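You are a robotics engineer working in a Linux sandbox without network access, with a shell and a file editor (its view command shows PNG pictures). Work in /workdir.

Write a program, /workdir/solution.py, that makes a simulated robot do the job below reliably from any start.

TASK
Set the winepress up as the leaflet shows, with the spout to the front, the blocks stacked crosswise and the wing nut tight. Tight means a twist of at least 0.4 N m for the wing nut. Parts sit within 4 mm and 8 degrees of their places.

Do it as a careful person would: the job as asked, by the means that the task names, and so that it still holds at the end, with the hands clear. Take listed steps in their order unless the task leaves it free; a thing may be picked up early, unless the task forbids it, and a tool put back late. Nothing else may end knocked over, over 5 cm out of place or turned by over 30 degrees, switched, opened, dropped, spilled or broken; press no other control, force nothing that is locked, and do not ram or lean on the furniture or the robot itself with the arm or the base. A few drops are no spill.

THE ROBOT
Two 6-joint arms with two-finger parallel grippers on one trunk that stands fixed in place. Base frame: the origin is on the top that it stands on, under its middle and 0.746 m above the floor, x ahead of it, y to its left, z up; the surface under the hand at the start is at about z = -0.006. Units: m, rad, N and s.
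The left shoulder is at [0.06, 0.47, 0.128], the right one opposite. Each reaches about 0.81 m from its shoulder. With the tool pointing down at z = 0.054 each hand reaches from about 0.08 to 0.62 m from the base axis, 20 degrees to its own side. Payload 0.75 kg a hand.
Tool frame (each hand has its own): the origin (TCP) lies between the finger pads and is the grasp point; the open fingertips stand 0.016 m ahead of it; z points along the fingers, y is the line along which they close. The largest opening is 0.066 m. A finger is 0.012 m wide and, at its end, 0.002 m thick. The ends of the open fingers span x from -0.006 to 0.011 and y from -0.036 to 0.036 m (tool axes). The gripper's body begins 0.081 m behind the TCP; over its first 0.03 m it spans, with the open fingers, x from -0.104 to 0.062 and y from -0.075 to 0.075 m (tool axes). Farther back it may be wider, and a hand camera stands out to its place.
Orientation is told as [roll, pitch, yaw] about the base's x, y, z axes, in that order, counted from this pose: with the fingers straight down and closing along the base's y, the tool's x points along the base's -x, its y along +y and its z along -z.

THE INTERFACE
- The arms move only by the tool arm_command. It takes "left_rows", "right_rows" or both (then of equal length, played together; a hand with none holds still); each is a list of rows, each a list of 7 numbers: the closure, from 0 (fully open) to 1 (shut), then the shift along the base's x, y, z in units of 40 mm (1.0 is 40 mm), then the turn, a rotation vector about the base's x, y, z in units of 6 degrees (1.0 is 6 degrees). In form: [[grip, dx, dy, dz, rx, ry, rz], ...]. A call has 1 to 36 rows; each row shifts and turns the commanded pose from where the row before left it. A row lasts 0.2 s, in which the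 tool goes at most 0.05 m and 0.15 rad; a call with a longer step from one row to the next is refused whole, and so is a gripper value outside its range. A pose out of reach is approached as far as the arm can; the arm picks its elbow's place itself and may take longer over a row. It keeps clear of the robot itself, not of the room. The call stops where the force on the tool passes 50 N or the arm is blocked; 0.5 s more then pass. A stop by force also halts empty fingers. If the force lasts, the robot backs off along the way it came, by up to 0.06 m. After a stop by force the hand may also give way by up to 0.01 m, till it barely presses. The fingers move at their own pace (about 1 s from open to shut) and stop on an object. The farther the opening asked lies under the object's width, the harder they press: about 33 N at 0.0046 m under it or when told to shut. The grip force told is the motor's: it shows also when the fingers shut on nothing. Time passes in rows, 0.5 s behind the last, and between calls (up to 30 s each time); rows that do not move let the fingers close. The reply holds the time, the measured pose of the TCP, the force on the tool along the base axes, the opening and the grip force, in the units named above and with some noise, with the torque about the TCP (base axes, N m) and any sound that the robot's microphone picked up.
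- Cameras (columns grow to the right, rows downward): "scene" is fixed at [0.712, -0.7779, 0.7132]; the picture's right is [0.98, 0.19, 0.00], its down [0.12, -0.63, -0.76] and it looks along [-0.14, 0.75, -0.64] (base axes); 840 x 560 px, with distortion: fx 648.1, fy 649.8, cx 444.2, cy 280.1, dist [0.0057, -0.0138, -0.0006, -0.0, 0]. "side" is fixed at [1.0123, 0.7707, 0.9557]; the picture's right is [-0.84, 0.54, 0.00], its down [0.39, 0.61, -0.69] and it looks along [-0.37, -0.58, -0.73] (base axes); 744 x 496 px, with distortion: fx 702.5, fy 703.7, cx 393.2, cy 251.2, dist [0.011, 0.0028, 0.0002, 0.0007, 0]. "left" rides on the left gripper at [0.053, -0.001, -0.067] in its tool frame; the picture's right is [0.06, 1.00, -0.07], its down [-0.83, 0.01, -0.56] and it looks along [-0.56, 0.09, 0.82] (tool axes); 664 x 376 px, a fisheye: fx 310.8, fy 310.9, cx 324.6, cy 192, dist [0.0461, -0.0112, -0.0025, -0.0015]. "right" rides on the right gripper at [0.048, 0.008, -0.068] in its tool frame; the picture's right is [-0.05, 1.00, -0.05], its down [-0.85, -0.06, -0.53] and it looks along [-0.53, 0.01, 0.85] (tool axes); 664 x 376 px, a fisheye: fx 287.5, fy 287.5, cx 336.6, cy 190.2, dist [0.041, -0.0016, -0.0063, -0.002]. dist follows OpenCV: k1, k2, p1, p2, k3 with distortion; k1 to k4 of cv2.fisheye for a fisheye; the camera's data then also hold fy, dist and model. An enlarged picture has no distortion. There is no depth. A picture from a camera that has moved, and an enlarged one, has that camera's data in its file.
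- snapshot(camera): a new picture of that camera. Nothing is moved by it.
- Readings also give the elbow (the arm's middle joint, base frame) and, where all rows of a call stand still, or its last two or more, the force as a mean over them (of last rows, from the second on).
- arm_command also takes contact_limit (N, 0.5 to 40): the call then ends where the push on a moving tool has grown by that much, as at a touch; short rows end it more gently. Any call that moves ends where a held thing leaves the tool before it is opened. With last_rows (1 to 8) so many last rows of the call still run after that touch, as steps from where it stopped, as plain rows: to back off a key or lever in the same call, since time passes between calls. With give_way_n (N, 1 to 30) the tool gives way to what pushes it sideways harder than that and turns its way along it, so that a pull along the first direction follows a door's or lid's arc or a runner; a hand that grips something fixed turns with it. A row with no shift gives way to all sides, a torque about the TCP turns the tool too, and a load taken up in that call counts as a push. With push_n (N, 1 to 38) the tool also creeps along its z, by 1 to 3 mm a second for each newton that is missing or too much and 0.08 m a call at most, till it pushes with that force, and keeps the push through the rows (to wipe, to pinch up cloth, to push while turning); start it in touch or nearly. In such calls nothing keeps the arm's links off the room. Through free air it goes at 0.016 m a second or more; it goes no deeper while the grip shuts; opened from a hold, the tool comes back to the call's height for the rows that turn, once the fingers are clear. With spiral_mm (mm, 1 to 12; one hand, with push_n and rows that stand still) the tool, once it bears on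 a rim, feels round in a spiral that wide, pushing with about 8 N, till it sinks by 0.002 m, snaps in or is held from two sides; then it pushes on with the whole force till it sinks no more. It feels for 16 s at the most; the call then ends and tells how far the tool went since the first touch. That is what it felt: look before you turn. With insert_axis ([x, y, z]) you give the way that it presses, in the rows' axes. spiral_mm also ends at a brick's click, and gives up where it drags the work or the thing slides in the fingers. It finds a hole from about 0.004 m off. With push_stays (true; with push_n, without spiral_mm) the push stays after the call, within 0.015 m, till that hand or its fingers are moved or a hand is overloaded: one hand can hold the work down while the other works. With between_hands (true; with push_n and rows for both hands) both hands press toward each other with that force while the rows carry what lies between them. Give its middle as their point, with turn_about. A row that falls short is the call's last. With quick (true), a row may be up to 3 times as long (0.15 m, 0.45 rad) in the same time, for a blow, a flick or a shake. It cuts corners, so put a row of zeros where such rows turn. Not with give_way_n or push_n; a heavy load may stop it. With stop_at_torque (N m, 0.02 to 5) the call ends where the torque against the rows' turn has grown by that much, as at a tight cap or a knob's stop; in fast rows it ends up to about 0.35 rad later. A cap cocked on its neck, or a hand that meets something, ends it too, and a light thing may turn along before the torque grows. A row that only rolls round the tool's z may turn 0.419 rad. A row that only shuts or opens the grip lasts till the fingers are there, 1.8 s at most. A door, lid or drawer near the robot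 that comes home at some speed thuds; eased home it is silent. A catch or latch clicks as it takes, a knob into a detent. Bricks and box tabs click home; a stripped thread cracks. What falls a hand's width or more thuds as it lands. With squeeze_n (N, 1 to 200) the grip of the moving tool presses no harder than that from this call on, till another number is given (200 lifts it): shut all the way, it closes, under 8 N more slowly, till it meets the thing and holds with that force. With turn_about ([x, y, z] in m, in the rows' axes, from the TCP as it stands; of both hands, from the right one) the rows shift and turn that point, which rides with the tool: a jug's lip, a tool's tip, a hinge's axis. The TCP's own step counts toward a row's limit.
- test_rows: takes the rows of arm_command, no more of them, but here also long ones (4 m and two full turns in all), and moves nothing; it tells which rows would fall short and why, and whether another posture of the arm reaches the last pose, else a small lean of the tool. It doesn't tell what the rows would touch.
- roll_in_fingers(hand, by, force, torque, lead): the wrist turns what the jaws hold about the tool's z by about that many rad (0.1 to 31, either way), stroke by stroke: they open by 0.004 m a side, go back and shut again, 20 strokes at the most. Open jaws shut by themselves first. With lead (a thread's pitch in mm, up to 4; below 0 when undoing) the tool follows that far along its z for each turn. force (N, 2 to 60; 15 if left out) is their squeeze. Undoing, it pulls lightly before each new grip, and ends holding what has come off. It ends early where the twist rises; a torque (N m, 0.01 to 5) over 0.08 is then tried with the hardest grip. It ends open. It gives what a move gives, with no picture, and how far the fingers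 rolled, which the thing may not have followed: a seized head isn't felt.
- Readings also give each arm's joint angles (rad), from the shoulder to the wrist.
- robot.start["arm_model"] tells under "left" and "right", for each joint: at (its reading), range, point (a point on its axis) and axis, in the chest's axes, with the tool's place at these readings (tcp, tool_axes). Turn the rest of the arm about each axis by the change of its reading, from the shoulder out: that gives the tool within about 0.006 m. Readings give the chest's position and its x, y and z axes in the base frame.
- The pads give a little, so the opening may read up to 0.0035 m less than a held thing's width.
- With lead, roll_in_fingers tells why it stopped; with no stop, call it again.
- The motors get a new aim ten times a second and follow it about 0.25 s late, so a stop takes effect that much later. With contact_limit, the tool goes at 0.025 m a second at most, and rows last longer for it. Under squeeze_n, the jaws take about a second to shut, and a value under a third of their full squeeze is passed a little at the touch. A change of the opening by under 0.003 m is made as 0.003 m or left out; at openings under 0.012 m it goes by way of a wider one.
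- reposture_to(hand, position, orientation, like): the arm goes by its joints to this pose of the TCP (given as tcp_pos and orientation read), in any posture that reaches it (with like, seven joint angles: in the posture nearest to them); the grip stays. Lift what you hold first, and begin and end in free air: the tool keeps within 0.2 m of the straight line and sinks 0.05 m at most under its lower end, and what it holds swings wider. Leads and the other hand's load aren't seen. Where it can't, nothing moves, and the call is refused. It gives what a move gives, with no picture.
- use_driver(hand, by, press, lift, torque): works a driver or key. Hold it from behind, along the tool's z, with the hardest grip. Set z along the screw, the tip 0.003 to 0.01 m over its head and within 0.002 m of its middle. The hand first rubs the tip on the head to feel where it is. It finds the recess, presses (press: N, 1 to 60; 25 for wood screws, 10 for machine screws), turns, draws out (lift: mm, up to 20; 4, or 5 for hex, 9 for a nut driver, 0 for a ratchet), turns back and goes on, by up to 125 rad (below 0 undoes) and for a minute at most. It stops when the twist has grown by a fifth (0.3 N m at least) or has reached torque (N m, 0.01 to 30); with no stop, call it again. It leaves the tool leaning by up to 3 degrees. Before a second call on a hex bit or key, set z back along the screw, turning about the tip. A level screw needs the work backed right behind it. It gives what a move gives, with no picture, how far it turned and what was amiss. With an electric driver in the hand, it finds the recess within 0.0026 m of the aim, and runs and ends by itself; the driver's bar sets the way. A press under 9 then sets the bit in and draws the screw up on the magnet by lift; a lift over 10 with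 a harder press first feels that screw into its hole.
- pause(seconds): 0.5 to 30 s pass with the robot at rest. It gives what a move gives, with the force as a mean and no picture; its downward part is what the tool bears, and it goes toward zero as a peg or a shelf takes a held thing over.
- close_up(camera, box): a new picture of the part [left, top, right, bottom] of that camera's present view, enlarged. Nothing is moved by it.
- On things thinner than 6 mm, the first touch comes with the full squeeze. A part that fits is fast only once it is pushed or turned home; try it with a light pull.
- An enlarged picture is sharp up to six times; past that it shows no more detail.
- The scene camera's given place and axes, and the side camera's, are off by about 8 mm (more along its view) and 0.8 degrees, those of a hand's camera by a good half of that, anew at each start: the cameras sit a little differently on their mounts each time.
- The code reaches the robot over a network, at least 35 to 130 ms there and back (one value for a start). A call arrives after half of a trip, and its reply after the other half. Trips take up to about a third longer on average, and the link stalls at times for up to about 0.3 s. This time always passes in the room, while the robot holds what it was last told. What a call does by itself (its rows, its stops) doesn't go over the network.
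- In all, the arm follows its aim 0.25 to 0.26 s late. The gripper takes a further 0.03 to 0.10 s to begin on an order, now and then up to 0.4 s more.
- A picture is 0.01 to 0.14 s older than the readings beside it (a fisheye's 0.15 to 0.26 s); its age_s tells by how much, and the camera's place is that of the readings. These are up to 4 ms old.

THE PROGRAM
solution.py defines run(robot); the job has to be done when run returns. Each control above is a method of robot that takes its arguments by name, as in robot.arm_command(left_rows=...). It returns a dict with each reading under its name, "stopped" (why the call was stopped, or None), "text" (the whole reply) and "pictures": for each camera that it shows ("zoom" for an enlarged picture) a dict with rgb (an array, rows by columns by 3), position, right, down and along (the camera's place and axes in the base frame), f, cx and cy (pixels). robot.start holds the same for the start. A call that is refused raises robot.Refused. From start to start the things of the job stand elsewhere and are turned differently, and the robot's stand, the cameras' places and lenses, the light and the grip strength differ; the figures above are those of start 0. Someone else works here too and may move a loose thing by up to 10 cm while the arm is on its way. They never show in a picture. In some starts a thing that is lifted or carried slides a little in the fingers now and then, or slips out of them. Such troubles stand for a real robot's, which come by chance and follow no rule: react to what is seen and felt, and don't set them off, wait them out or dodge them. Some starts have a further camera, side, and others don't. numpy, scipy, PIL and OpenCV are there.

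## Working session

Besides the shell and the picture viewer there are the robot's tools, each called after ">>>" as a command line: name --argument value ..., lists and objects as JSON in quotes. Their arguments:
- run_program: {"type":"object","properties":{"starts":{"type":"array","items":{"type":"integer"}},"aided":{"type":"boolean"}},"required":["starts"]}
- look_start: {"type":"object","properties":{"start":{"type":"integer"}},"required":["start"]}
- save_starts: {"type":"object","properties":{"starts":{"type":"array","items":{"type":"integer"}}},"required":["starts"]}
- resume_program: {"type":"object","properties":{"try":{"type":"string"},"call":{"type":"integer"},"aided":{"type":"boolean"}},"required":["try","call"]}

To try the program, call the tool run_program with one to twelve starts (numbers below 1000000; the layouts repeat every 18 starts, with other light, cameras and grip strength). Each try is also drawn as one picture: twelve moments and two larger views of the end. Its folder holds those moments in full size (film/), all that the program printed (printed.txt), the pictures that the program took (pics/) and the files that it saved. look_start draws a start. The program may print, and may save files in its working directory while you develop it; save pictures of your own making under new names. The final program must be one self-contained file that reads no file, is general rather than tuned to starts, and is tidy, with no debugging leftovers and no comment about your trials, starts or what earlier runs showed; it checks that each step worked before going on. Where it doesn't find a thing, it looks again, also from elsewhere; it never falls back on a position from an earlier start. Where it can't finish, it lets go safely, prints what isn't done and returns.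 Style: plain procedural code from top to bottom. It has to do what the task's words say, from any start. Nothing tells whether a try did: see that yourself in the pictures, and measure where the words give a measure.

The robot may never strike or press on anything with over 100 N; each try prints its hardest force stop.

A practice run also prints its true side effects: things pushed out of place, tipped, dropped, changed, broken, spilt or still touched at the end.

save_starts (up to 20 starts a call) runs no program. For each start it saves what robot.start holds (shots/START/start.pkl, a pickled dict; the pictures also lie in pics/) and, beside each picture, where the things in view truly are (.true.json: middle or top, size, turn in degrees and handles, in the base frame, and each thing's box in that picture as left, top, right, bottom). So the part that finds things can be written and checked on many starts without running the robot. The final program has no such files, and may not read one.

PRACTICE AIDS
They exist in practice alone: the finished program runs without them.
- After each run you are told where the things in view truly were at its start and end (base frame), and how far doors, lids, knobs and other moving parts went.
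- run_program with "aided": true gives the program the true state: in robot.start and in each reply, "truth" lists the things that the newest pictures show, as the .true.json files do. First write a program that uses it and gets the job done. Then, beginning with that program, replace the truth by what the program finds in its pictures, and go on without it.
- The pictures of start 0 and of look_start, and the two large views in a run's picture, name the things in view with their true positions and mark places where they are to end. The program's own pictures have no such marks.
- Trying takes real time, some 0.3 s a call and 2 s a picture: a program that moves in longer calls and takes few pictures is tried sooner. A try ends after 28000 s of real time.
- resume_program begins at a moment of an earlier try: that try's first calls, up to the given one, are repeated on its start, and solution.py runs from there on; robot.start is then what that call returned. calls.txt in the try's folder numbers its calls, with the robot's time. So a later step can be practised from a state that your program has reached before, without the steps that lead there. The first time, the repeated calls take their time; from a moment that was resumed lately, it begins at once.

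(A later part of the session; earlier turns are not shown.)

View /workdir/tmp/a.png

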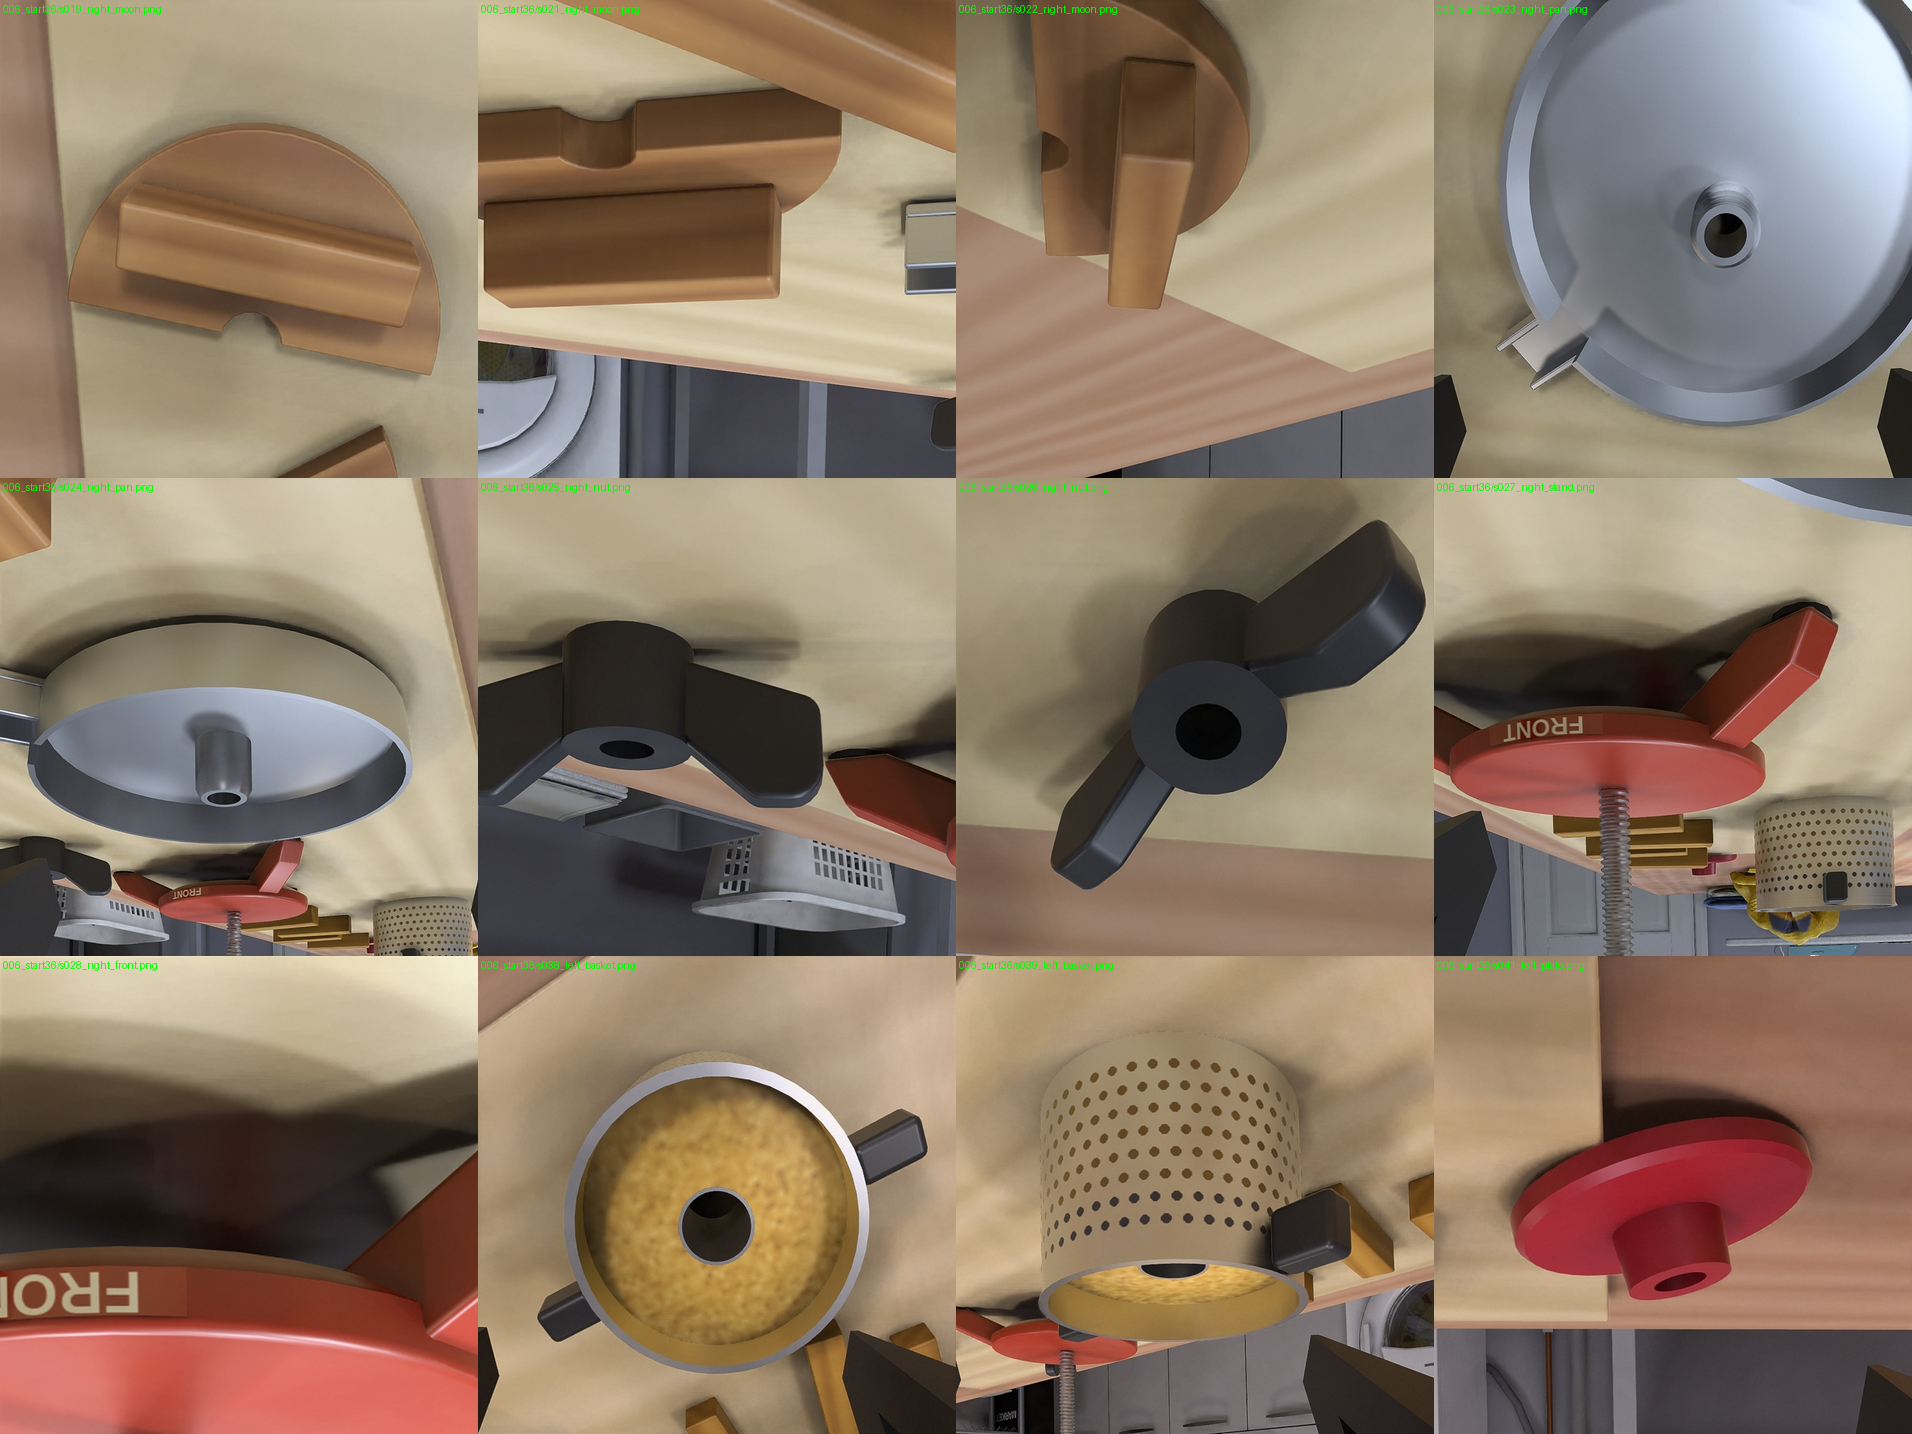

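View /workdir/tmp/b.png

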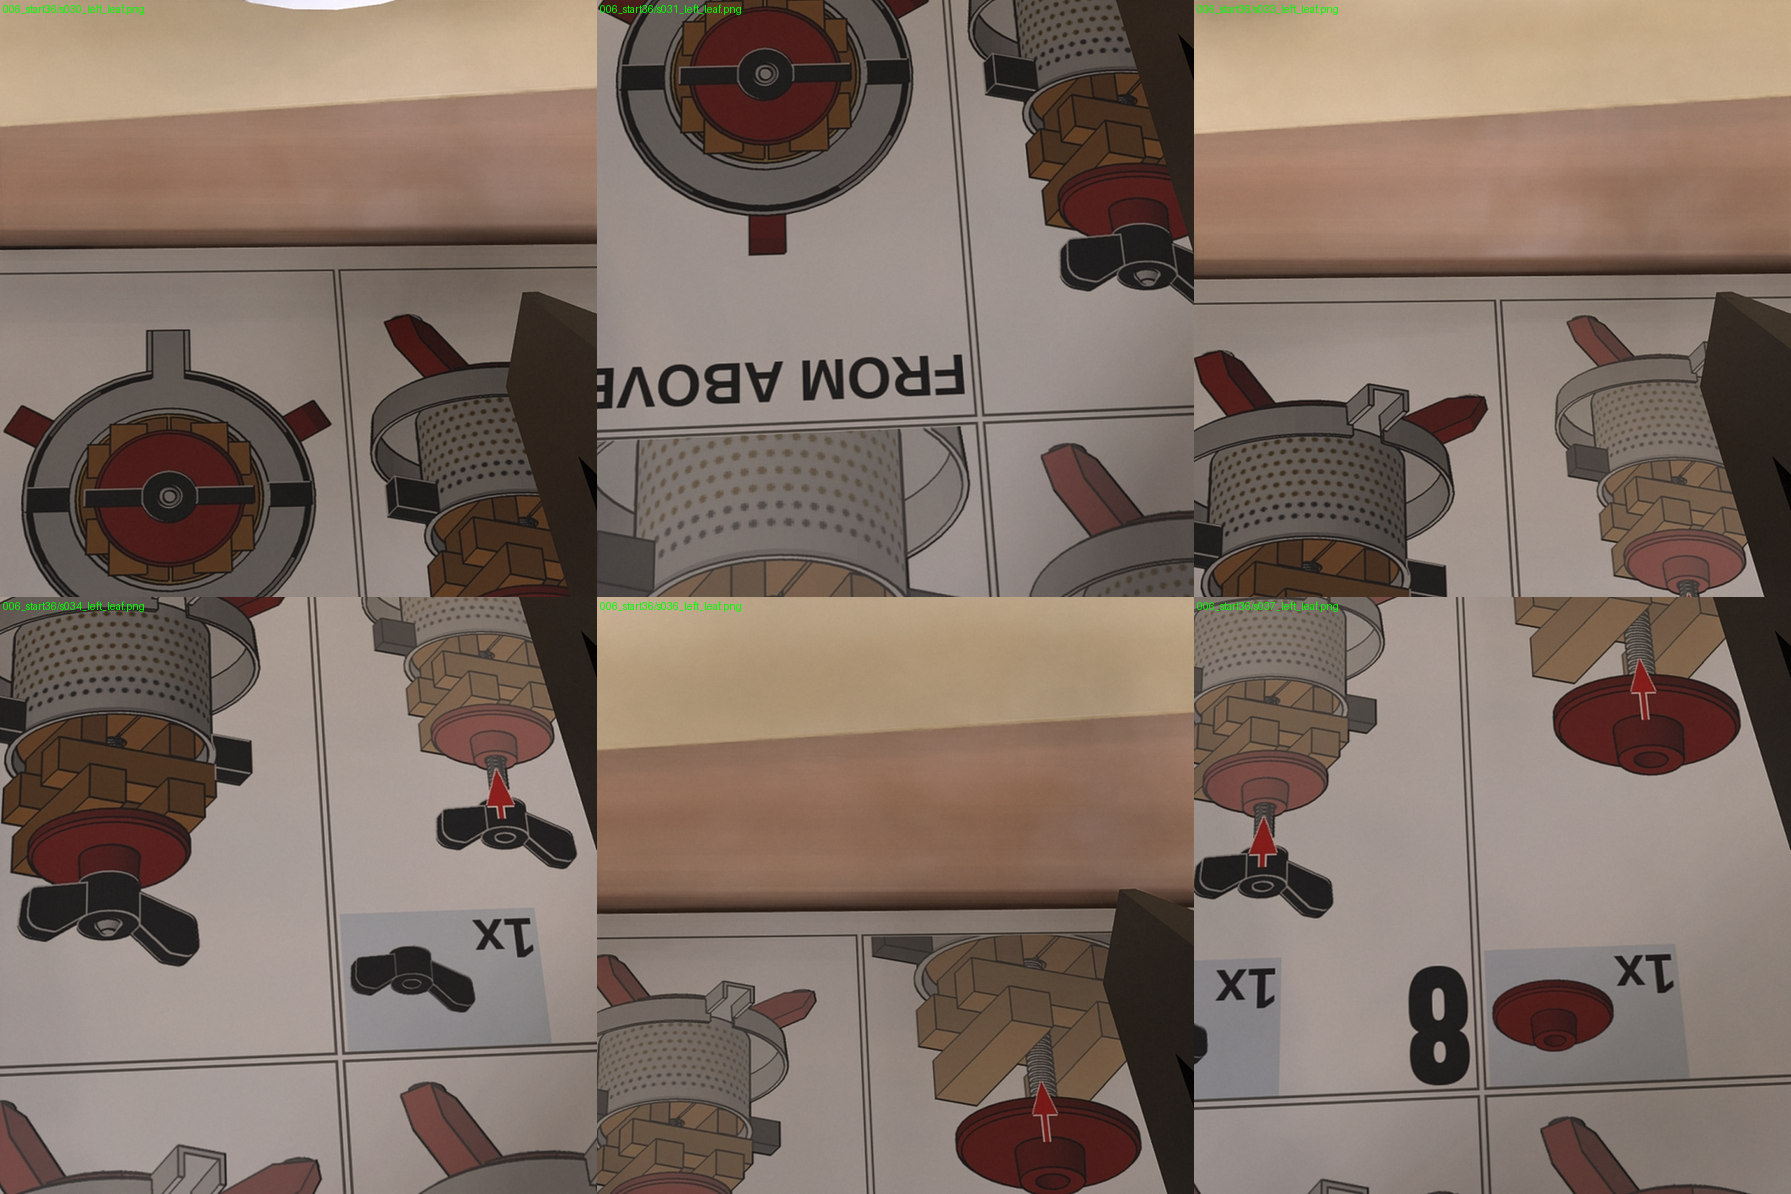

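```bash
cd /workdir
cat > dev/vis0.py <<'E'
import numpy as np, cv2, pickle, glob
from scipy.spatial.transform import Rotation as Rot
def rv(v): return cv2.Rodrigues(np.asarray(v,float))[0]
def lg(R): return Rot.from_matrix(R).as_rotvec()
def frame(p=(0,0,0),R=None):
    T=np.eye(4); T[:3,3]=p
    if R is not None: T[:3,:3]=R
    return T
def Rz(a): return rv([0,0,a])
def inv(T): return np.linalg.inv(T)
def app(T,P): return P@T[:3,:3].T+T[:3,3]
def unit(v): return v/np.maximum(np.linalg.norm(v,axis=-1,keepdims=True),1e-12)
COUNTS={'rec':None,'i':0}
def count(L):
    n=max(1,int(round(L/2.0)))
    if COUNTS['rec'] is not None:
        if COUNTS['i']<len(COUNTS['rec']): n=COUNTS['rec'][COUNTS['i']]
        else: COUNTS['rec'].append(n)
        COUNTS['i']+=1
    return n
def edge(a,b,n1,n2):
    a,b=np.array(a,float),np.array(b,float); n=count(np.linalg.norm(b-a))
    P=a+(np.arange(n)[:,None]+.5)/n*(b-a)
    return np.stack(np.broadcast_arrays(P,unit(b-a),np.array(n1,float),np.array(n2,float)),1)
def prism(poly,lo,hi):
    p=np.array(poly,float); q=np.roll(p,-1,0); d=unit(q-p); n=np.c_[d[:,1],-d[:,0],0*d[:,0]]; m=p.mean(0); E=[];F=[]
    for i in range(len(p)):
        a,b,c,e=[*p[i],lo],[*q[i],lo],[*q[i],hi],[*p[i],hi]
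        E+=[edge(a,b,n[i],[0,0,-1]),edge(e,c,n[i],[0,0,1]),edge(a,e,n[i-1],n[i])]
        F+=[[a,b,c],[a,c,e],[[*m,hi],e,c],[[*m,lo],b,a]]
    return np.concatenate(E),np.array(F)
def box(x0,x1,y0,y1,z0,z1): return prism([(x0,y0),(x1,y0),(x1,y1),(x0,y1)],z0,z1)
def lathe(prof,gap=0.):
    p=np.array(prof,float); q=np.roll(p,-1,0); d=unit(q-p); n=np.c_[d[:,1],-d[:,0]]; E=[];F=[]
    def sweep(v,f):
        a=-np.pi/2+gap+f*(2*np.pi-2*gap); return np.c_[v[0]*np.cos(a),v[0]*np.sin(a),v[1]+0*a]
    for i in range(len(p)):
        if p[i,0]>0:
            k=max(16,count(2*np.pi*p[i,0])); f=(np.arange(k)+.5)/k
            E.append(np.stack([sweep(p[i],f),np.cross([0,0,1.],sweep((1,0),f)),sweep(n[i-1],f),sweep(n[i],f)],1))
        if p[i,0]+q[i,0]>0:
            f=np.arange(48)/48
            if abs(n[i,0])>.3:
                k=count(np.linalg.norm(q[i]-p[i]))
                for j in range(k): E.append(np.stack([sweep(p[i]+(j+.5)/k*(q[i]-p[i]),f+1/96),sweep(d[i],f+1/96),sweep(n[i],f),sweep(n[i],f+1/48)],1))
            f=np.arange(25)/24; a,b=sweep(p[i],f),sweep(q[i],f)
            if p[i,0]>0: F.append(np.stack([a[:-1],a[1:],b[1:]],1))
            if q[i,0]>0: F.append(np.stack([a[:-1],b[1:],b[:-1]],1))
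    return np.concatenate(E),np.concatenate(F)
def turned(piece,R): return piece[0]@R.T,piece[1]@R.T
def fin(poly,w,deg): return turned(prism(poly,-w/2,w/2),Rz(np.radians(deg))@rv([np.pi/2,0,0]))
def shape(*pieces):
    E=np.concatenate([p[0] for p in pieces]); F=np.concatenate([p[1] for p in pieces])
    return dict(P=E[:,0]/1e3,t=E[:,1],n1=E[:,2],n2=E[:,3],sharp=(E[:,2]*E[:,3]).sum(1)<.8,F=F/1e3)
def project(c,Q):
    if c.get('model')=='fisheye':
        rr=np.hypot(Q[...,0],Q[...,1]); th=np.arctan2(rr,Q[...,2]); k=c['dist']; t2=th*th
        s=th*(1+t2*(k[0]+t2*(k[1]+t2*(k[2]+t2*k[3]))))/np.maximum(rr,1e-9); xy=Q[...,:2]*s[...,None]
    else:
        xy=Q[...,:2]/np.maximum(Q[...,2:],1e-3)
        if 'dist' in c:
            k=c['dist']; r2=np.minimum((xy**2).sum(-1,keepdims=True),2); x,y=xy[...,:1],xy[...,1:]
            xy=xy*(1+r2*(k[0]+r2*(k[1]+r2*k[4])))+np.concatenate([2*k[2]*x*y+k[3]*(r2+2*x*x),k[2]*(r2+2*y*y)+2*k[3]*x*y],-1)
    return xy*[c['f'],c.get('fy',c['f'])]+[c['cx'],c['cy']]
def hidden(Q,F,tol=.0012):
    N=np.cross(F[:,1]-F[:,0],F[:,2]-F[:,0]); d=(N*F[:,0]).sum(1); k=d<0; F,N,d=F[k],N[k],d[k]
    Q=Q*(1-tol/np.linalg.norm(Q,axis=1,keepdims=True))
    m=Q@N.T<d
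    for i in range(3): m&=Q@np.cross(F[:,i],F[:,(i+1)%3]).T<0
    return m.any(1)
def visible(sh,T,s,c,others=None):
    eye=inv(T)[:3,3]; v=eye-sh['P']*s; a=(v*sh['n1']).sum(1)>0; b=(v*sh['n2']).sum(1)>0
    i=np.flatnonzero((a!=b)|(sh['sharp']&a)); Q=app(T,sh['P'][i]*s); u=project(c,Q); H,W=c['rgb'].shape[:2]
    k=(Q[:,2]>.01)&(u>2).all(1)&(u<[W-3,H-3]).all(1); i,Q=i[k],Q[k]
    F=app(T,sh['F']*s)
    if others is not None: F=np.concatenate([F,others])
    i=i[~hidden(Q,F)]
    return i,(a!=b)[i]
def feat(c,sig=.8):
    if ('lab',sig) not in c:
        c['lab',sig]=cv2.GaussianBlur(cv2.cvtColor(c['rgb'].astype(np.float32)/255,cv2.COLOR_RGB2Lab)*np.float32([1,1.5,1.5]),(0,0),sig)
    return c['lab',sig]
def normals(c,Q,t):
    u=project(c,Q); d=unit(project(c,Q+1e-4*t)-u); return u,np.c_[-d[:,1],d[:,0]]
def search(c,u,n,W,step=1.):
    k=np.arange(-W-2,W+3)*step; im=feat(c,.8*step); t=np.c_[n[:,1],-n[:,0]]; pr=0
    for o in (-1.5,0,1.5):
        m=(u[:,None]+k[None,:,None]*n[:,None]+o*step*t[:,None]).astype(np.float32)
        pr=pr+cv2.remap(im,m,None,cv2.INTER_CUBIC,borderMode=cv2.BORDER_REPLICATE)/3
    g=np.linalg.norm(pr[:,2:]-pr[:,:-2],axis=2)/2
    a,b,d=g[:,:-2],g[:,1:-1],g[:,2:]; pk=(b>a)&(b>=d)
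    off=k[2:-2]+step*np.where(pk,.5*(a-d)/np.minimum(a-2*b+d,-1e-6),0)
    return off,np.where(pk,b*b/(b*b+4.)*np.minimum(b/4+.5,2.5)**.5,0)
def choose(off,st,pred,sig):
    w=st*np.exp(-.5*((off-pred[:,None])/sig)**2); j=w.argmax(1); i=np.arange(len(j))
    return off[i,j],w[i,j]
def load(name):
    d=pickle.load(open(name[:-4]+'.pkl','rb')); c=d['cam']; c['rgb']=cv2.imread(name)[...,::-1].copy()
    U,_,V=np.linalg.svd(np.array([c['right'],c['down'],c['along']]).T); c['T']=frame(c['position'],U@V); c['d']=d; c['file']=name
    return c
def draw(c,sets):
    im=c['rgb'][...,::-1].copy()
    for u in sets:
        for p in u: cv2.circle(im,(int(p[0]*16),int(p[1]*16)),12,(0,255,0),-1,cv2.LINE_AA,4)
    return im
E
cat > dev/geo.py <<'E'
import sys; sys.path.insert(0,'dev')
from vis0 import *
import json,os
def stand(R=60,z0=26,z1=35,r2=46,zb=16,rs=6,zt=208,rt=3,w=20,a=45,az=14,b=84,bz=3,c=96,cz=11,d=80,dz=27,e=45,ez=30,fr=8,fx=88):
    leg=[(a,az),(b,bz),(c,bz),(c,cz),(d,dz),(e,ez)]
    return shape(lathe([(0,z0),(R,z0),(R,z1),(rs,z1),(rs,zt),(rt,214.5),(0,214.5)]),*[fin(leg,w,g) for g in (90,210,330)])
def pan(R=78,Ri=75,H=22,zf=3,rt=10,zt=24,rc=8.5,rh=7,sw=12,si=10,sh=14,L=104):
    return shape(lathe([(Ri,zf),(Ri,0),(R,0),(R,H),(Ri,H)],np.arcsin(si/76)),lathe([(rh,0),(Ri,0),(Ri,zf),(rt,zf),(rt,zt),(rc,28),(rh,28)]),box(-sw,-si,-L,-76,0,sh),box(si,sw,-L,-76,0,sh),box(-si,si,-L,-74,0,zf))
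def basket(R=53.5,Ri=50,H=75,zp=57,rt=13.5,rh=12.3,L=76,w=8,z0=50,z1=70):
    return shape(lathe([(rh,0),(R,0),(R,H),(Ri,H),(Ri,zp),(rh,zp)]),box(53,L,-w,w,z0,z1),box(-L,-53,-w,w,z0,z1))
def moon(R=48,x0=1,rn=8,h=10,b0=14,b1=30,bl=35,H=30):
    a=np.arccos(x0/R);b=np.arccos(x0/rn)
    poly=[(R*np.cos(t),R*np.sin(t)) for t in np.linspace(-a,a,25)]+[(rn*np.cos(t),rn*np.sin(t)) for t in np.linspace(b,-b,7)]
    return shape(prism(poly,0,h),box(b0,b1,-bl,bl,h,H))
def block(L=44,w=10,H=20): return shape(box(-L,L,-w,w,0,H))
def plate(R=40,z0=6,Rc=38,z1=8,rb=14,H=23,rh=7): return shape(lathe([(rh,0),(R,0),(R,z0),(Rc,z1),(rb,z1),(rb,H),(rh,H)]))
def nut(R=15,H=22,rh=6,w=10,az=3,b=43,bz=12,c=45,cz=15,dz=30,e=42,ez=34,f=31,gz=21):
    wing=[(14,az),(b,bz),(c,cz),(c,dz),(e,ez),(f,ez),(14,gz)]
    return shape(lathe([(rh,0),(R,0),(R,H),(rh,H)]),fin(wing,w,0),fin(wing,w,180))
NAMES=dict(stand=('winepress stand',[0,18,107.25],['stand','tip','front']),pan=('juice pan',[0,-13,14],['pan']),basket=('pulp basket',[0,0,37.5],['basket']),moon=('half moon board',[24.5,0,15],['moon','board']),block=('press block',[0,0,10],['block']),plate=('pressure plate',[0,0,11.5],['plate']),nut=('wing nut',[0,0,17],['nut']))
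def coarse(c,sh,T,s,rng):
    i,sil=visible(sh,T,s,dict(c,cx=c['cx']+200,cy=c['cy']+200,rgb=np.zeros((1100,1300,1)))); i=i[::max(1,len(i)//300)]
    u,n=normals(c,app(T,sh['P'][i]*s),sh['t'][i]@T[:3,:3].T); im=feat(c,3.)
    gx,gy=cv2.Sobel(im,-1,1,0)/8,cv2.Sobel(im,-1,0,1)/8; a,b,e=(gx*gx-gy*gy).sum(2),2*(gx*gy).sum(2),(gx*gx+gy*gy).sum(2)
    O=np.dstack([a,b])/(e+.5)[...,None]; g=np.arange(-rng,rng+1,4.); D=np.stack(np.meshgrid(g,g),-1).reshape(-1,2); best=(-1,)
    for z in (.92,.96,1,1.04,1.08):
        v=cv2.remap(O,((u-u.mean(0))*z+u.mean(0)+D[:,None]).astype(np.float32),None,cv2.INTER_NEAREST)
        sc=(v*np.c_[n[:,0]**2-n[:,1]**2,2*n[:,0]*n[:,1]]).sum(2).mean(1)
        if sc.max()>best[0]: best=(sc.max(),D[sc.argmax()],z)
    ray=lambda p: unit(np.array([(p[0]-c['cx'])/c['f'],(p[1]-c['cy'])/c['f'],1]))
    T=T.copy(); T[:3,3]+=app(T,sh['P'][i].mean(0)*s)*(1/best[2]-1)
    return frame(R=rv(np.cross(ray(u.mean(0)),ray(u.mean(0)+best[1]))))@T
def main(kind,fixed,skip=()):
    import inspect
    f=globals()[kind]; par={k:float(v.default) for k,v in inspect.signature(f).parameters.items()}; p0=dict(par); free=[k for k in par if k not in fixed]
    s=.929; name,mid,tags=NAMES[kind]; COUNTS['rec']=[]
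    def build(p): COUNTS['i']=0; return f(**p)
    sh=build(par); V=[]
    truth=json.load(open('shots/0/pics/000_scene.true.json'))['things']
    for fn in sorted(sum([glob.glob(f'runs/006*/s*_{t}.png')+glob.glob(f'runs/007*/s*_{t}.png') for t in tags],[])):
        if any(k in fn for k in skip): continue
        c=load(fn); best=None
        for t in truth:
            if t['name']!=name: continue
            R=Rz(np.radians(t['yaw'])); R=rv([-np.radians(t['tilt']),0,0])@R
            T=inv(c['T'])@frame(t['centre']-R@np.array(mid)*s/1e3,R); d=np.linalg.norm(project(c,app(inv(c['T']),np.array(t['centre'])))-np.array(c['rgb'].shape[1::-1])/2)
            if best is None or d<best[0]: best=(d,T)
        T=coarse(c,sh,best[1],s,160); V.append([c,T,T.copy()])
    for it,(W,step,sig,dop) in enumerate([(10,3,12,0),(10,2,8,0),(10,2,6,0),(10,2,6,1),(10,2,5,1),(10,1,4,1),(8,1,3,1),(8,1,2,1),(6,1,1.5,1),(6,1,1.5,1)]):
        sh=build(par); dP=[(build({**par,k:par[k]+.01})['P']-sh['P'])/.01 for k in free]
        N=len(free)+6*len(V); H=np.zeros((N,N)); g=np.zeros(N); st=[]
        for j,(c,T,T0) in enumerate(V):
            i,sil=visible(sh,T,s,c)
            if len(i)<5: continue
            Q=app(T,sh['P'][i]*s); u,n=normals(c,Q,sh['t'][i]@T[:3,:3].T)
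            r,w=choose(*search(c,u,n,W,step),np.zeros(len(i)),sig); w=w*np.where(sil,1,.4)/sig**2
            G=np.stack([((project(c,Q+1e-5*e)-u)*n).sum(1)/1e-5 for e in np.eye(3)],1)
            J=np.zeros((len(i),N)); o=len(free)+6*j; J[:,o:o+3]=G; J[:,o+3:o+6]=np.cross(Q-T[:3,3],G)
            if dop:
                for k,d in enumerate(dP): J[:,k]=((d[i]*s)@T[:3,:3].T*G).sum(1)
            H+=J.T@(J*w[:,None]); g+=J.T@(w*r); st.append(round(float((np.abs(r)<1.2).mean()),2))
            pw=np.r_[[1/.005**2]*3,[1/(.01 if c['d']['name'] in('scene','side') else .03)**2]*3]
            H[o:o+6,o:o+6]+=np.diag(pw); g[o:o+6]+=pw*np.r_[T0[:3,3]-T[:3,3],lg(T0[:3,:3]@T[:3,:3].T)]
        for k,nm in enumerate(free): H[k,k]+=.3; g[k]+=.1*(p0[nm]-par[nm])
        x=np.linalg.solve(H+1e-9*np.eye(N),g)
        for k,nm in enumerate(free): par[nm]+=x[k]
        for j,v in enumerate(V):
            o=len(free)+6*j; v[1]=frame(v[1][:3,3]+x[o:o+3],rv(x[o+3:o+6])@v[1][:3,:3])
    print(kind,', '.join(f'{k}={v:.1f}' for k,v in par.items()),st)
    sh=build(par); ims=[]
    for c,T,_ in V:
        i,_=visible(sh,T,s,c); u=project(c,app(T,sh['P'][i]*s)); im=draw(c,[u])
        lo=np.maximum(u.min(0)-20,0).astype(int); hi=(u.max(0)+20).astype(int); im=im[lo[1]:hi[1],lo[0]:hi[0]]; k=480/max(im.shape[:2]); im=cv2.resize(im,None,fx=k,fy=k,interpolation=cv2.INTER_AREA)
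        o=np.zeros((482,482,3),np.uint8); o[:im.shape[0],:im.shape[1]]=im; cv2.putText(o,c['file'][-22:],(0,12),0,.4,(255,255,0)); ims.append(o)
    return ims,V,par
if __name__=='__main__':
    ims=[]
    for a in sys.argv[1:]:
        k,*fx=a.split(','); ims+=main(k,fx,['side'] if len(sys.argv)>2 else [])[0]
    while len(ims)%4: ims.append(ims[0]*0)
    cv2.imwrite('tmp/a.png',np.vstack([np.hstack(ims[i:i+4]) for i in range(0,len(ims),4)]))
E
time python3 dev/geo.py stand,a,e pan,R nut,R plate,R
```

```text
stand R=58.6, z0=28.5, z1=37.2, r2=46.0, zb=16.0, rs=5.8, zt=210.0, rt=3.4, w=16.9, a=45.0, az=16.9, b=86.6, bz=4.5, c=93.9, cz=10.8, d=84.7, dz=21.5, e=45.0, ez=40.0, fr=8.0, fx=88.0 [0.8, 0.84, 0.53, 0.66, 0.59]
pan R=78.0, Ri=77.4, H=22.8, zf=0.0, rt=12.0, zt=20.7, rc=7.8, rh=7.4, sw=10.6, si=10.9, sh=13.4, L=105.4 [0.54, 0.5, 0.58]
nut R=15.0, H=22.2, rh=6.3, w=9.2, az=4.1, b=42.5, bz=12.0, c=44.9, cz=16.4, dz=29.9, e=41.8, ez=33.8, f=30.2, gz=21.2 [0.68, 0.82, 0.74]
plate R=40.0, z0=3.6, Rc=38.0, z1=6.9, rb=13.9, H=23.0, rh=7.1 [0.46, 0.82, 0.86]
real	0m9.630s
user	0m12.068s
sys	0m0.663s
```

View /workdir/tmp/a.png

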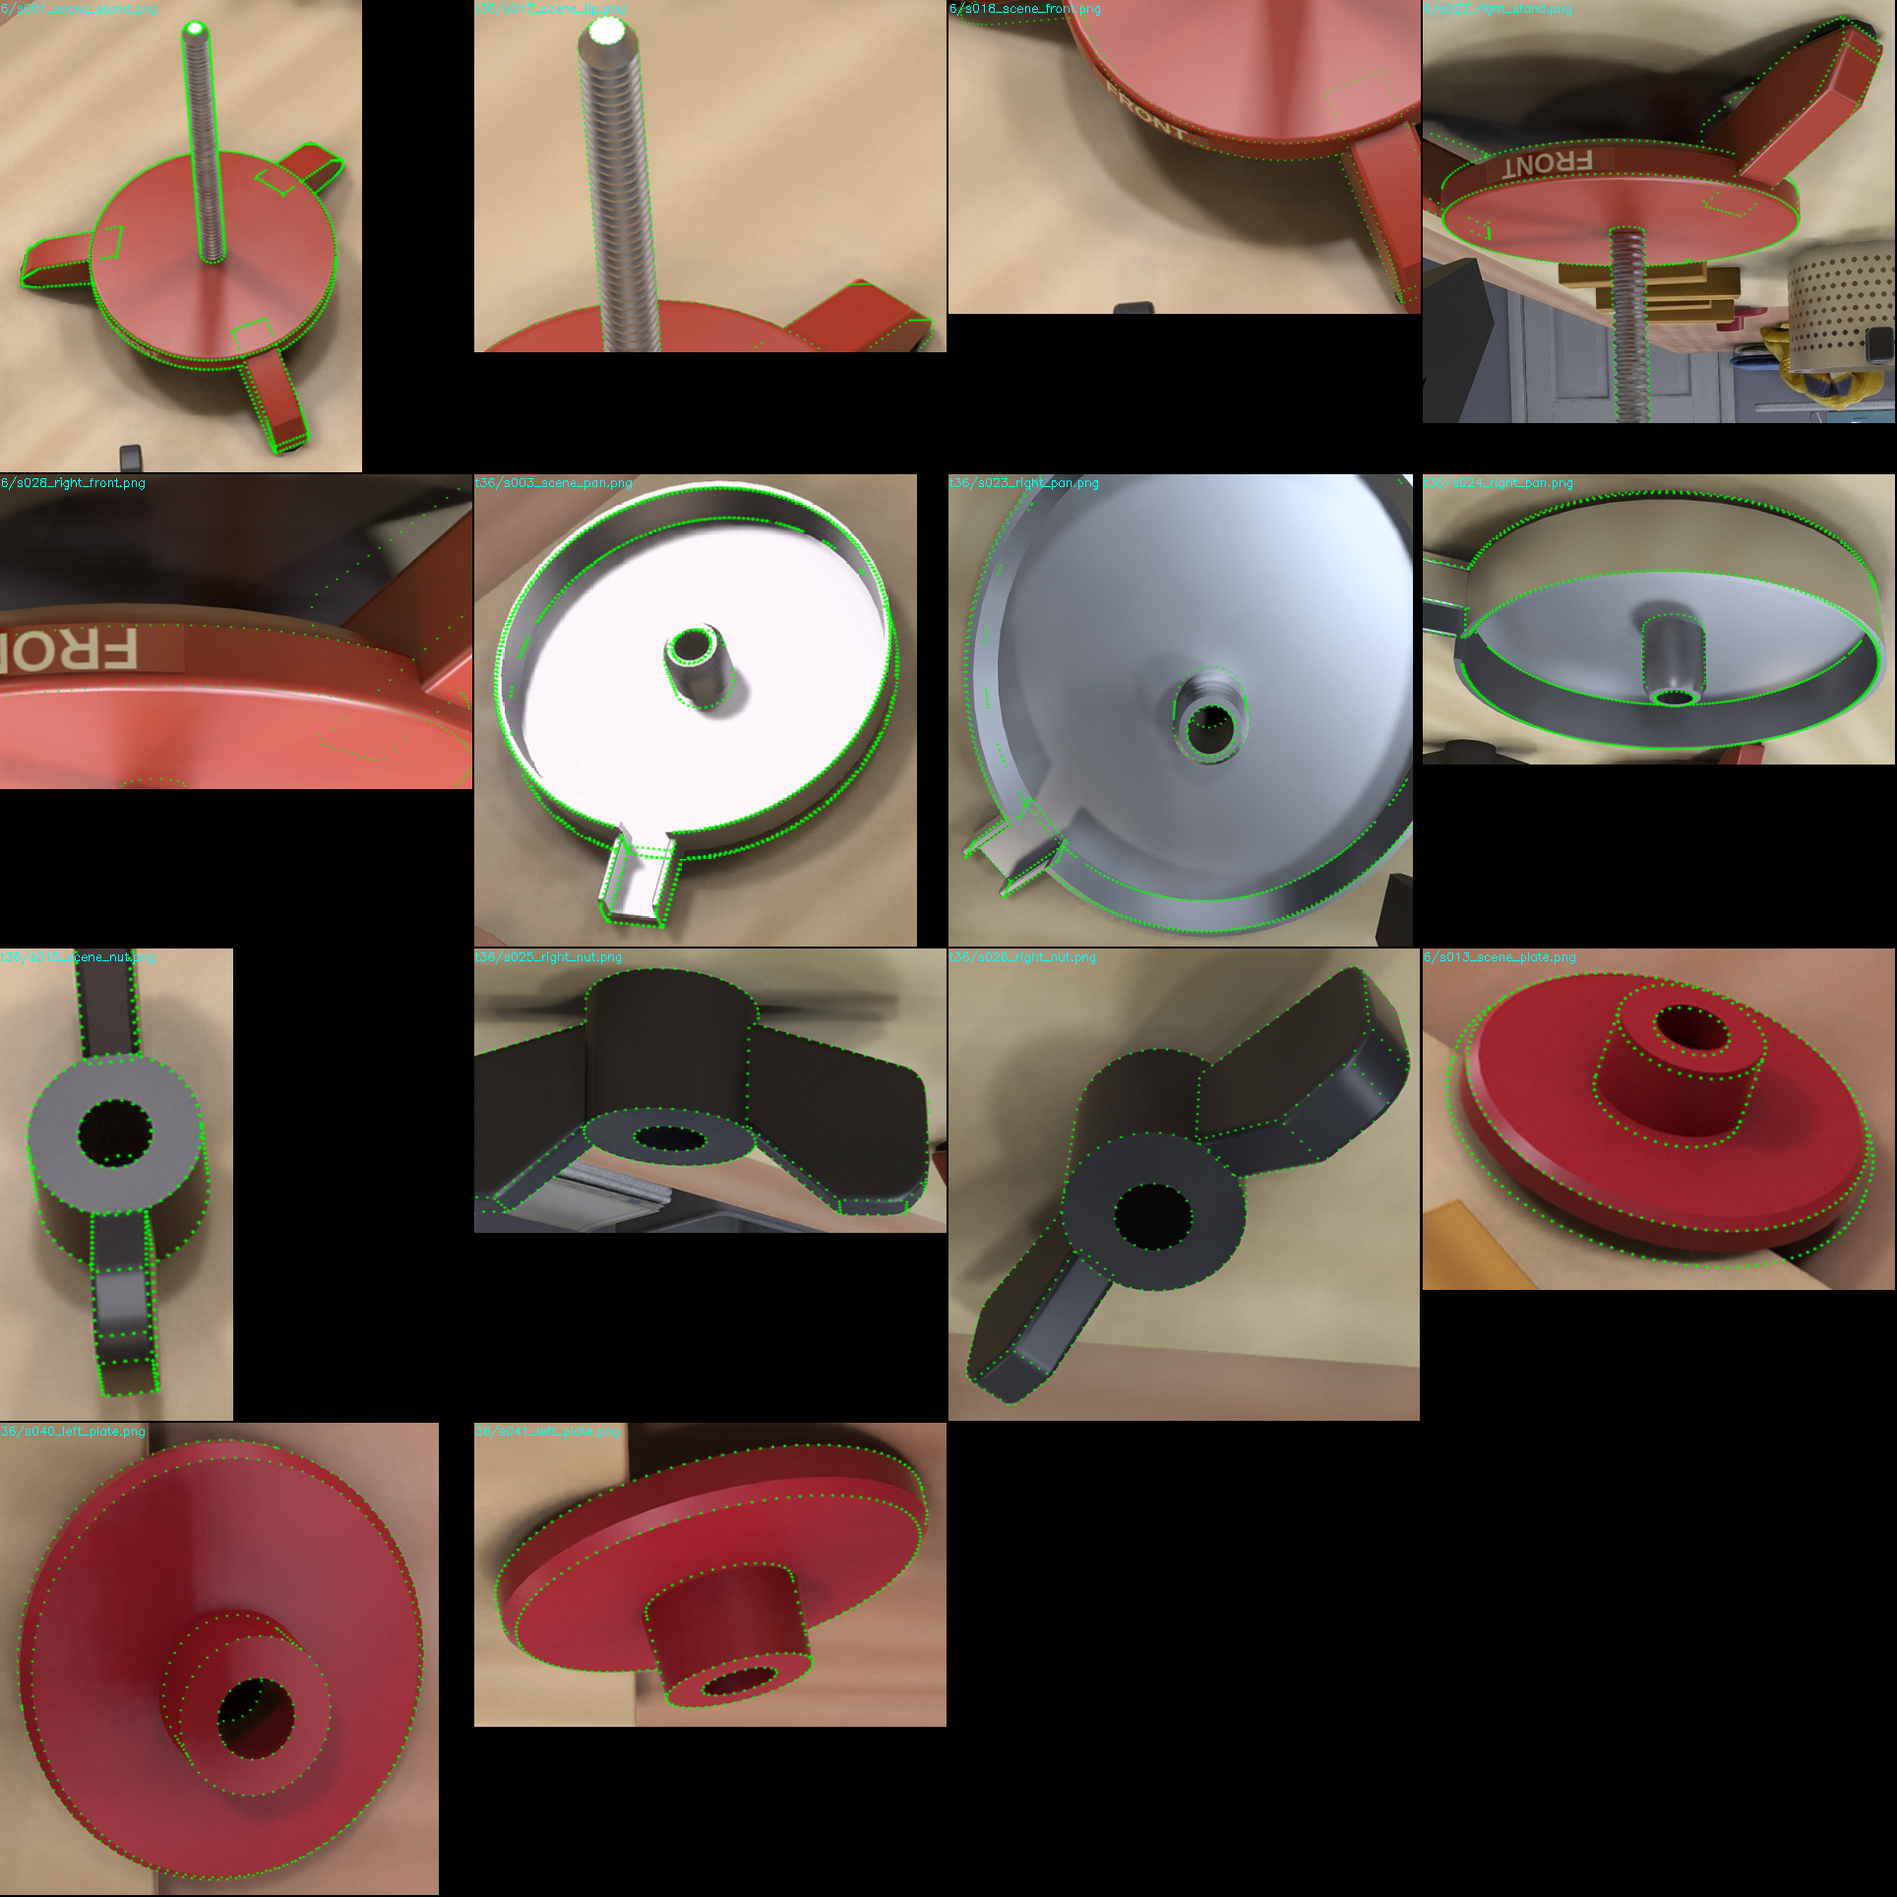

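```bash
cd /workdir; cat >> dev/base.py <<'E'
def view(h,P,az,tilt,flip,dist,tag,k=110,up=.4):
    R=tool(az,tilt,flip); t,M=mount(h)
    d=R@M@np.array([0,-np.sin(up),np.cos(up)])
    p=np.array(P)-d*dist-R@t
    if not goj(h,p,R): return
    u=proj(handcam(h),np.array(P))[0]
    shot(h,[u[0]-k,max(0,u[1]-k*.55),u[0]+k,u[1]+k*.55],tag)
    shot(h,None,'kin')
E
cat > dev/e3.py <<'E'
def run(robot):
    init(robot); S['cams']=robot.start['pictures']; S['truth']=T=robot.start['truth']
    C=lambda n,i=0: np.array([t for t in T if t['name']==n][i]['centre'])
    h='right'; rng=np.random.default_rng(0); L=[]
    goj(h,[.3,-.45,.24],tool(0,0))
    shot('scene',None,'full'); shot('side',None,'full')
    for n,i,rad in (('winepress stand',0,.14),('juice pan',0,.12),('pulp basket',0,.1),('half moon board',0,.09),('press block',0,.09),('pressure plate',0,.08),('wing nut',0,.08)):
        for c in ('scene','side'): zoom_fixed(c,C(n,i),rad,n.split()[-1])
    p=np.array([.5,-.3,.17]); v=p-S['cams']['side']['position']; v/=np.linalg.norm(v)
    z=np.array([1,0,-.6]); z-=v*(z@v); z/=np.linalg.norm(z); R=np.c_[v,np.cross(z,v),z]
    for a in (0,90,180):
        for g in ((0,1) if a!=90 else (1,)):
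            if goj(h,p,R@Rz(np.radians(a)),g): go(h,still=3); zoom_fixed('side',p-z*.09,.15,'grip'); zoom_fixed('side',p-z*.03,.08,'grip')
    goj(h,[.4,-.35,.2],tool(0,0),0)
    for g in (0,.35,.7,1):
        go(h,g=g); go(h,still=2); shot(h,[140,100,520,370],'fing'); shot(h,[180,120,420,230],'fing')
    go(h,g=0)
    view(h,C('half moon board'),-30,20,False,.2,'moon',90)
    view(h,C('juice pan'),0,20,False,.25,'pan',130)
    view(h,C('juice pan'),100,35,False,.25,'pan',130)
    view(h,C('juice pan'),120,0,False,.25,'pan',130)
    view(h,C('wing nut'),70,30,False,.2,'nut',90)
    view(h,C('winepress stand')+[0,0,-.07],80,35,False,.28,'stand',140)
    view(h,C('winepress stand')+[0,0,-.07],50,25,False,.28,'stand',140)
    view(h,C('winepress stand')+[0,0,-.07],110,45,False,.28,'stand',140)
    for h,sg in (('right',-1),('left',1)):
        goj(h,[.42,sg*.35,.2],tool(0,0))
        last=0
        for i in range(22):
            p=np.array([rng.uniform(.44,.6),sg*rng.uniform(.17,.38),rng.uniform(.17,.25)])
            az=np.degrees(np.arctan2(p[1]-sg*.47,p[0]-.06))+rng.uniform(-45,45); roll=-160+320*i/21
            if goj(h,p,tool(az,rng.uniform(0,20+abs(roll)*.22))@Rz(np.radians(roll))):
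                shot(h,None,'kin'); L.append((h,S[h],{k:v for k,v in S['r'].items() if k.startswith(h)}))
        goj(h,[.42,sg*.35,.2],tool(0,0))
        if h=='left':
            view(h,C('pulp basket'),-70,25,False,.24,'basket',130)
            view(h,C('pulp basket'),-110,10,False,.24,'basket',130)
            view(h,C('pressure plate'),-40,35,False,.19,'plate',85)
            view(h,C('pressure plate'),40,35,False,.19,'plate',85)
            view(h,C('press block',3),-20,25,False,.2,'block',85)
        goj(h,[.5,sg*.3,.2],tool(-sg*30,40)); q0=ik(h,*S[h])
        if h=='right':
            for j in range(6):
                for d in (.004,.008,.012,.016,.02,.024,.025,.026,.027,.028,.024,.02,.016,.012,.008,.004,.003,.002,.001,0):
                    q=q0.copy(); q[j]+=d*(2 if j>2 else 1); go(h,*fk(h,q)); L.append((h,S[h],{k:v for k,v in S['r'].items() if k.startswith(h)}))
        goj(h,[.3,sg*.5,.24],tool(0,0))
    pickle.dump(L,open('L.pkl','wb')); print('done')
E
cat dev/base.py dev/e3.py > solution.py
```

```text
(no output)
```

>>> run_program --starts '[18]' --aided true

```text
start 18: the program ran to its end; ended at 478 s after 308 calls; force stops 0; side effects: none; picture: runs/007_start18/film.png
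truly, at the start (base frame, m): winepress stand middle [0.538, -0.009, 0.104], turned 5.0 degrees; juice pan middle [0.444, -0.222, 0.018], turned 35.0 degrees; pulp basket middle [0.449, 0.2, 0.04], turned -92.0 degrees; half moon board middle [0.401, -0.367, 0.019], turned 171.0 degrees; half moon board middle [0.49, -0.36, 0.019], turned 34.0 degrees; press block middle [0.582, 0.139, 0.014], turned 179.0 degrees; press block middle [0.57, 0.207, 0.014], turned -11.0 degrees; press block middle [0.596, 0.249, 0.014], turned -4.0 degrees; press block middle [0.591, 0.343, 0.014], turned 160.0 degrees; pressure plate middle [0.563, 0.424, 0.012], turned 142.0 degrees; wing nut middle [0.608, -0.147, 0.021], turned -43.0 degrees; yellow t-shirt middle [0.456, 0.736, 0.026], its own corners (two of the hem, then the upper outer ends) [[0.535, 0.738, -0.005], [0.462, 0.732, -0.005], [0.41, 0.836, -0.005], [0.508, 0.657, -0.005]], the middle of its top edge [0.373, 0.761, -0.001], 21% lying open; winepress leaflet middle [0.221, 0.088, 0.126], turned 84.0 degrees; winepress work board middle [0.508, -0.005, -0.001], turned 88.0 degrees
truly, at the end (base frame, m): winepress stand middle [0.538, -0.009, 0.104], turned 5.0 degrees; juice pan middle [0.444, -0.222, 0.018], turned 35.0 degrees; pulp basket middle [0.449, 0.2, 0.04], turned -92.0 degrees; half moon board middle [0.401, -0.367, 0.019], turned 171.0 degrees; half moon board middle [0.49, -0.36, 0.019], turned 34.0 degrees; press block middle [0.582, 0.139, 0.014], turned 179.0 degrees; press block middle [0.57, 0.207, 0.014], turned -11.0 degrees; press block middle [0.596, 0.249, 0.014], turned -4.0 degrees; press block middle [0.591, 0.343, 0.014], turned 160.0 degrees; pressure plate middle [0.563, 0.424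, 0.012], turned 142.0 degrees; wing nut middle [0.608, -0.147, 0.021], turned -43.0 degrees; yellow t-shirt middle [0.456, 0.736, 0.026], its own corners (two of the hem, then the upper outer ends) [[0.535, 0.738, -0.005], [0.462, 0.732, -0.005], [0.41, 0.836, -0.005], [0.508, 0.657, -0.005]], the middle of its top edge [0.373, 0.761, -0.001], 21% lying open
no reach [ 0.59196791 -0.1668854   0.15163589] None
no reach [ 0.56593573 -0.22026758  0.24011874] None
no reach [ 0.54751918 -0.21189824  0.24536905] None
no reach [0.5220414  0.36511189 0.1752866 ] [-0.2365045   0.36885656  1.24091089  0.03162875  1.48038617 -3.07803484]
done
```

```bash
cd /workdir; D=$(ls -d runs/* | tail -1); echo $D; ls $D | grep -c png; python3 mont.py tmp/a.png 3 0.8 $(ls $D/*grip.png | sed -n '1p;2p;4p;5p;6p;7p')  $(ls $D/*fing.png | sed -n '1p;5p;7p')
```

```text
runs/007_start18
100
```

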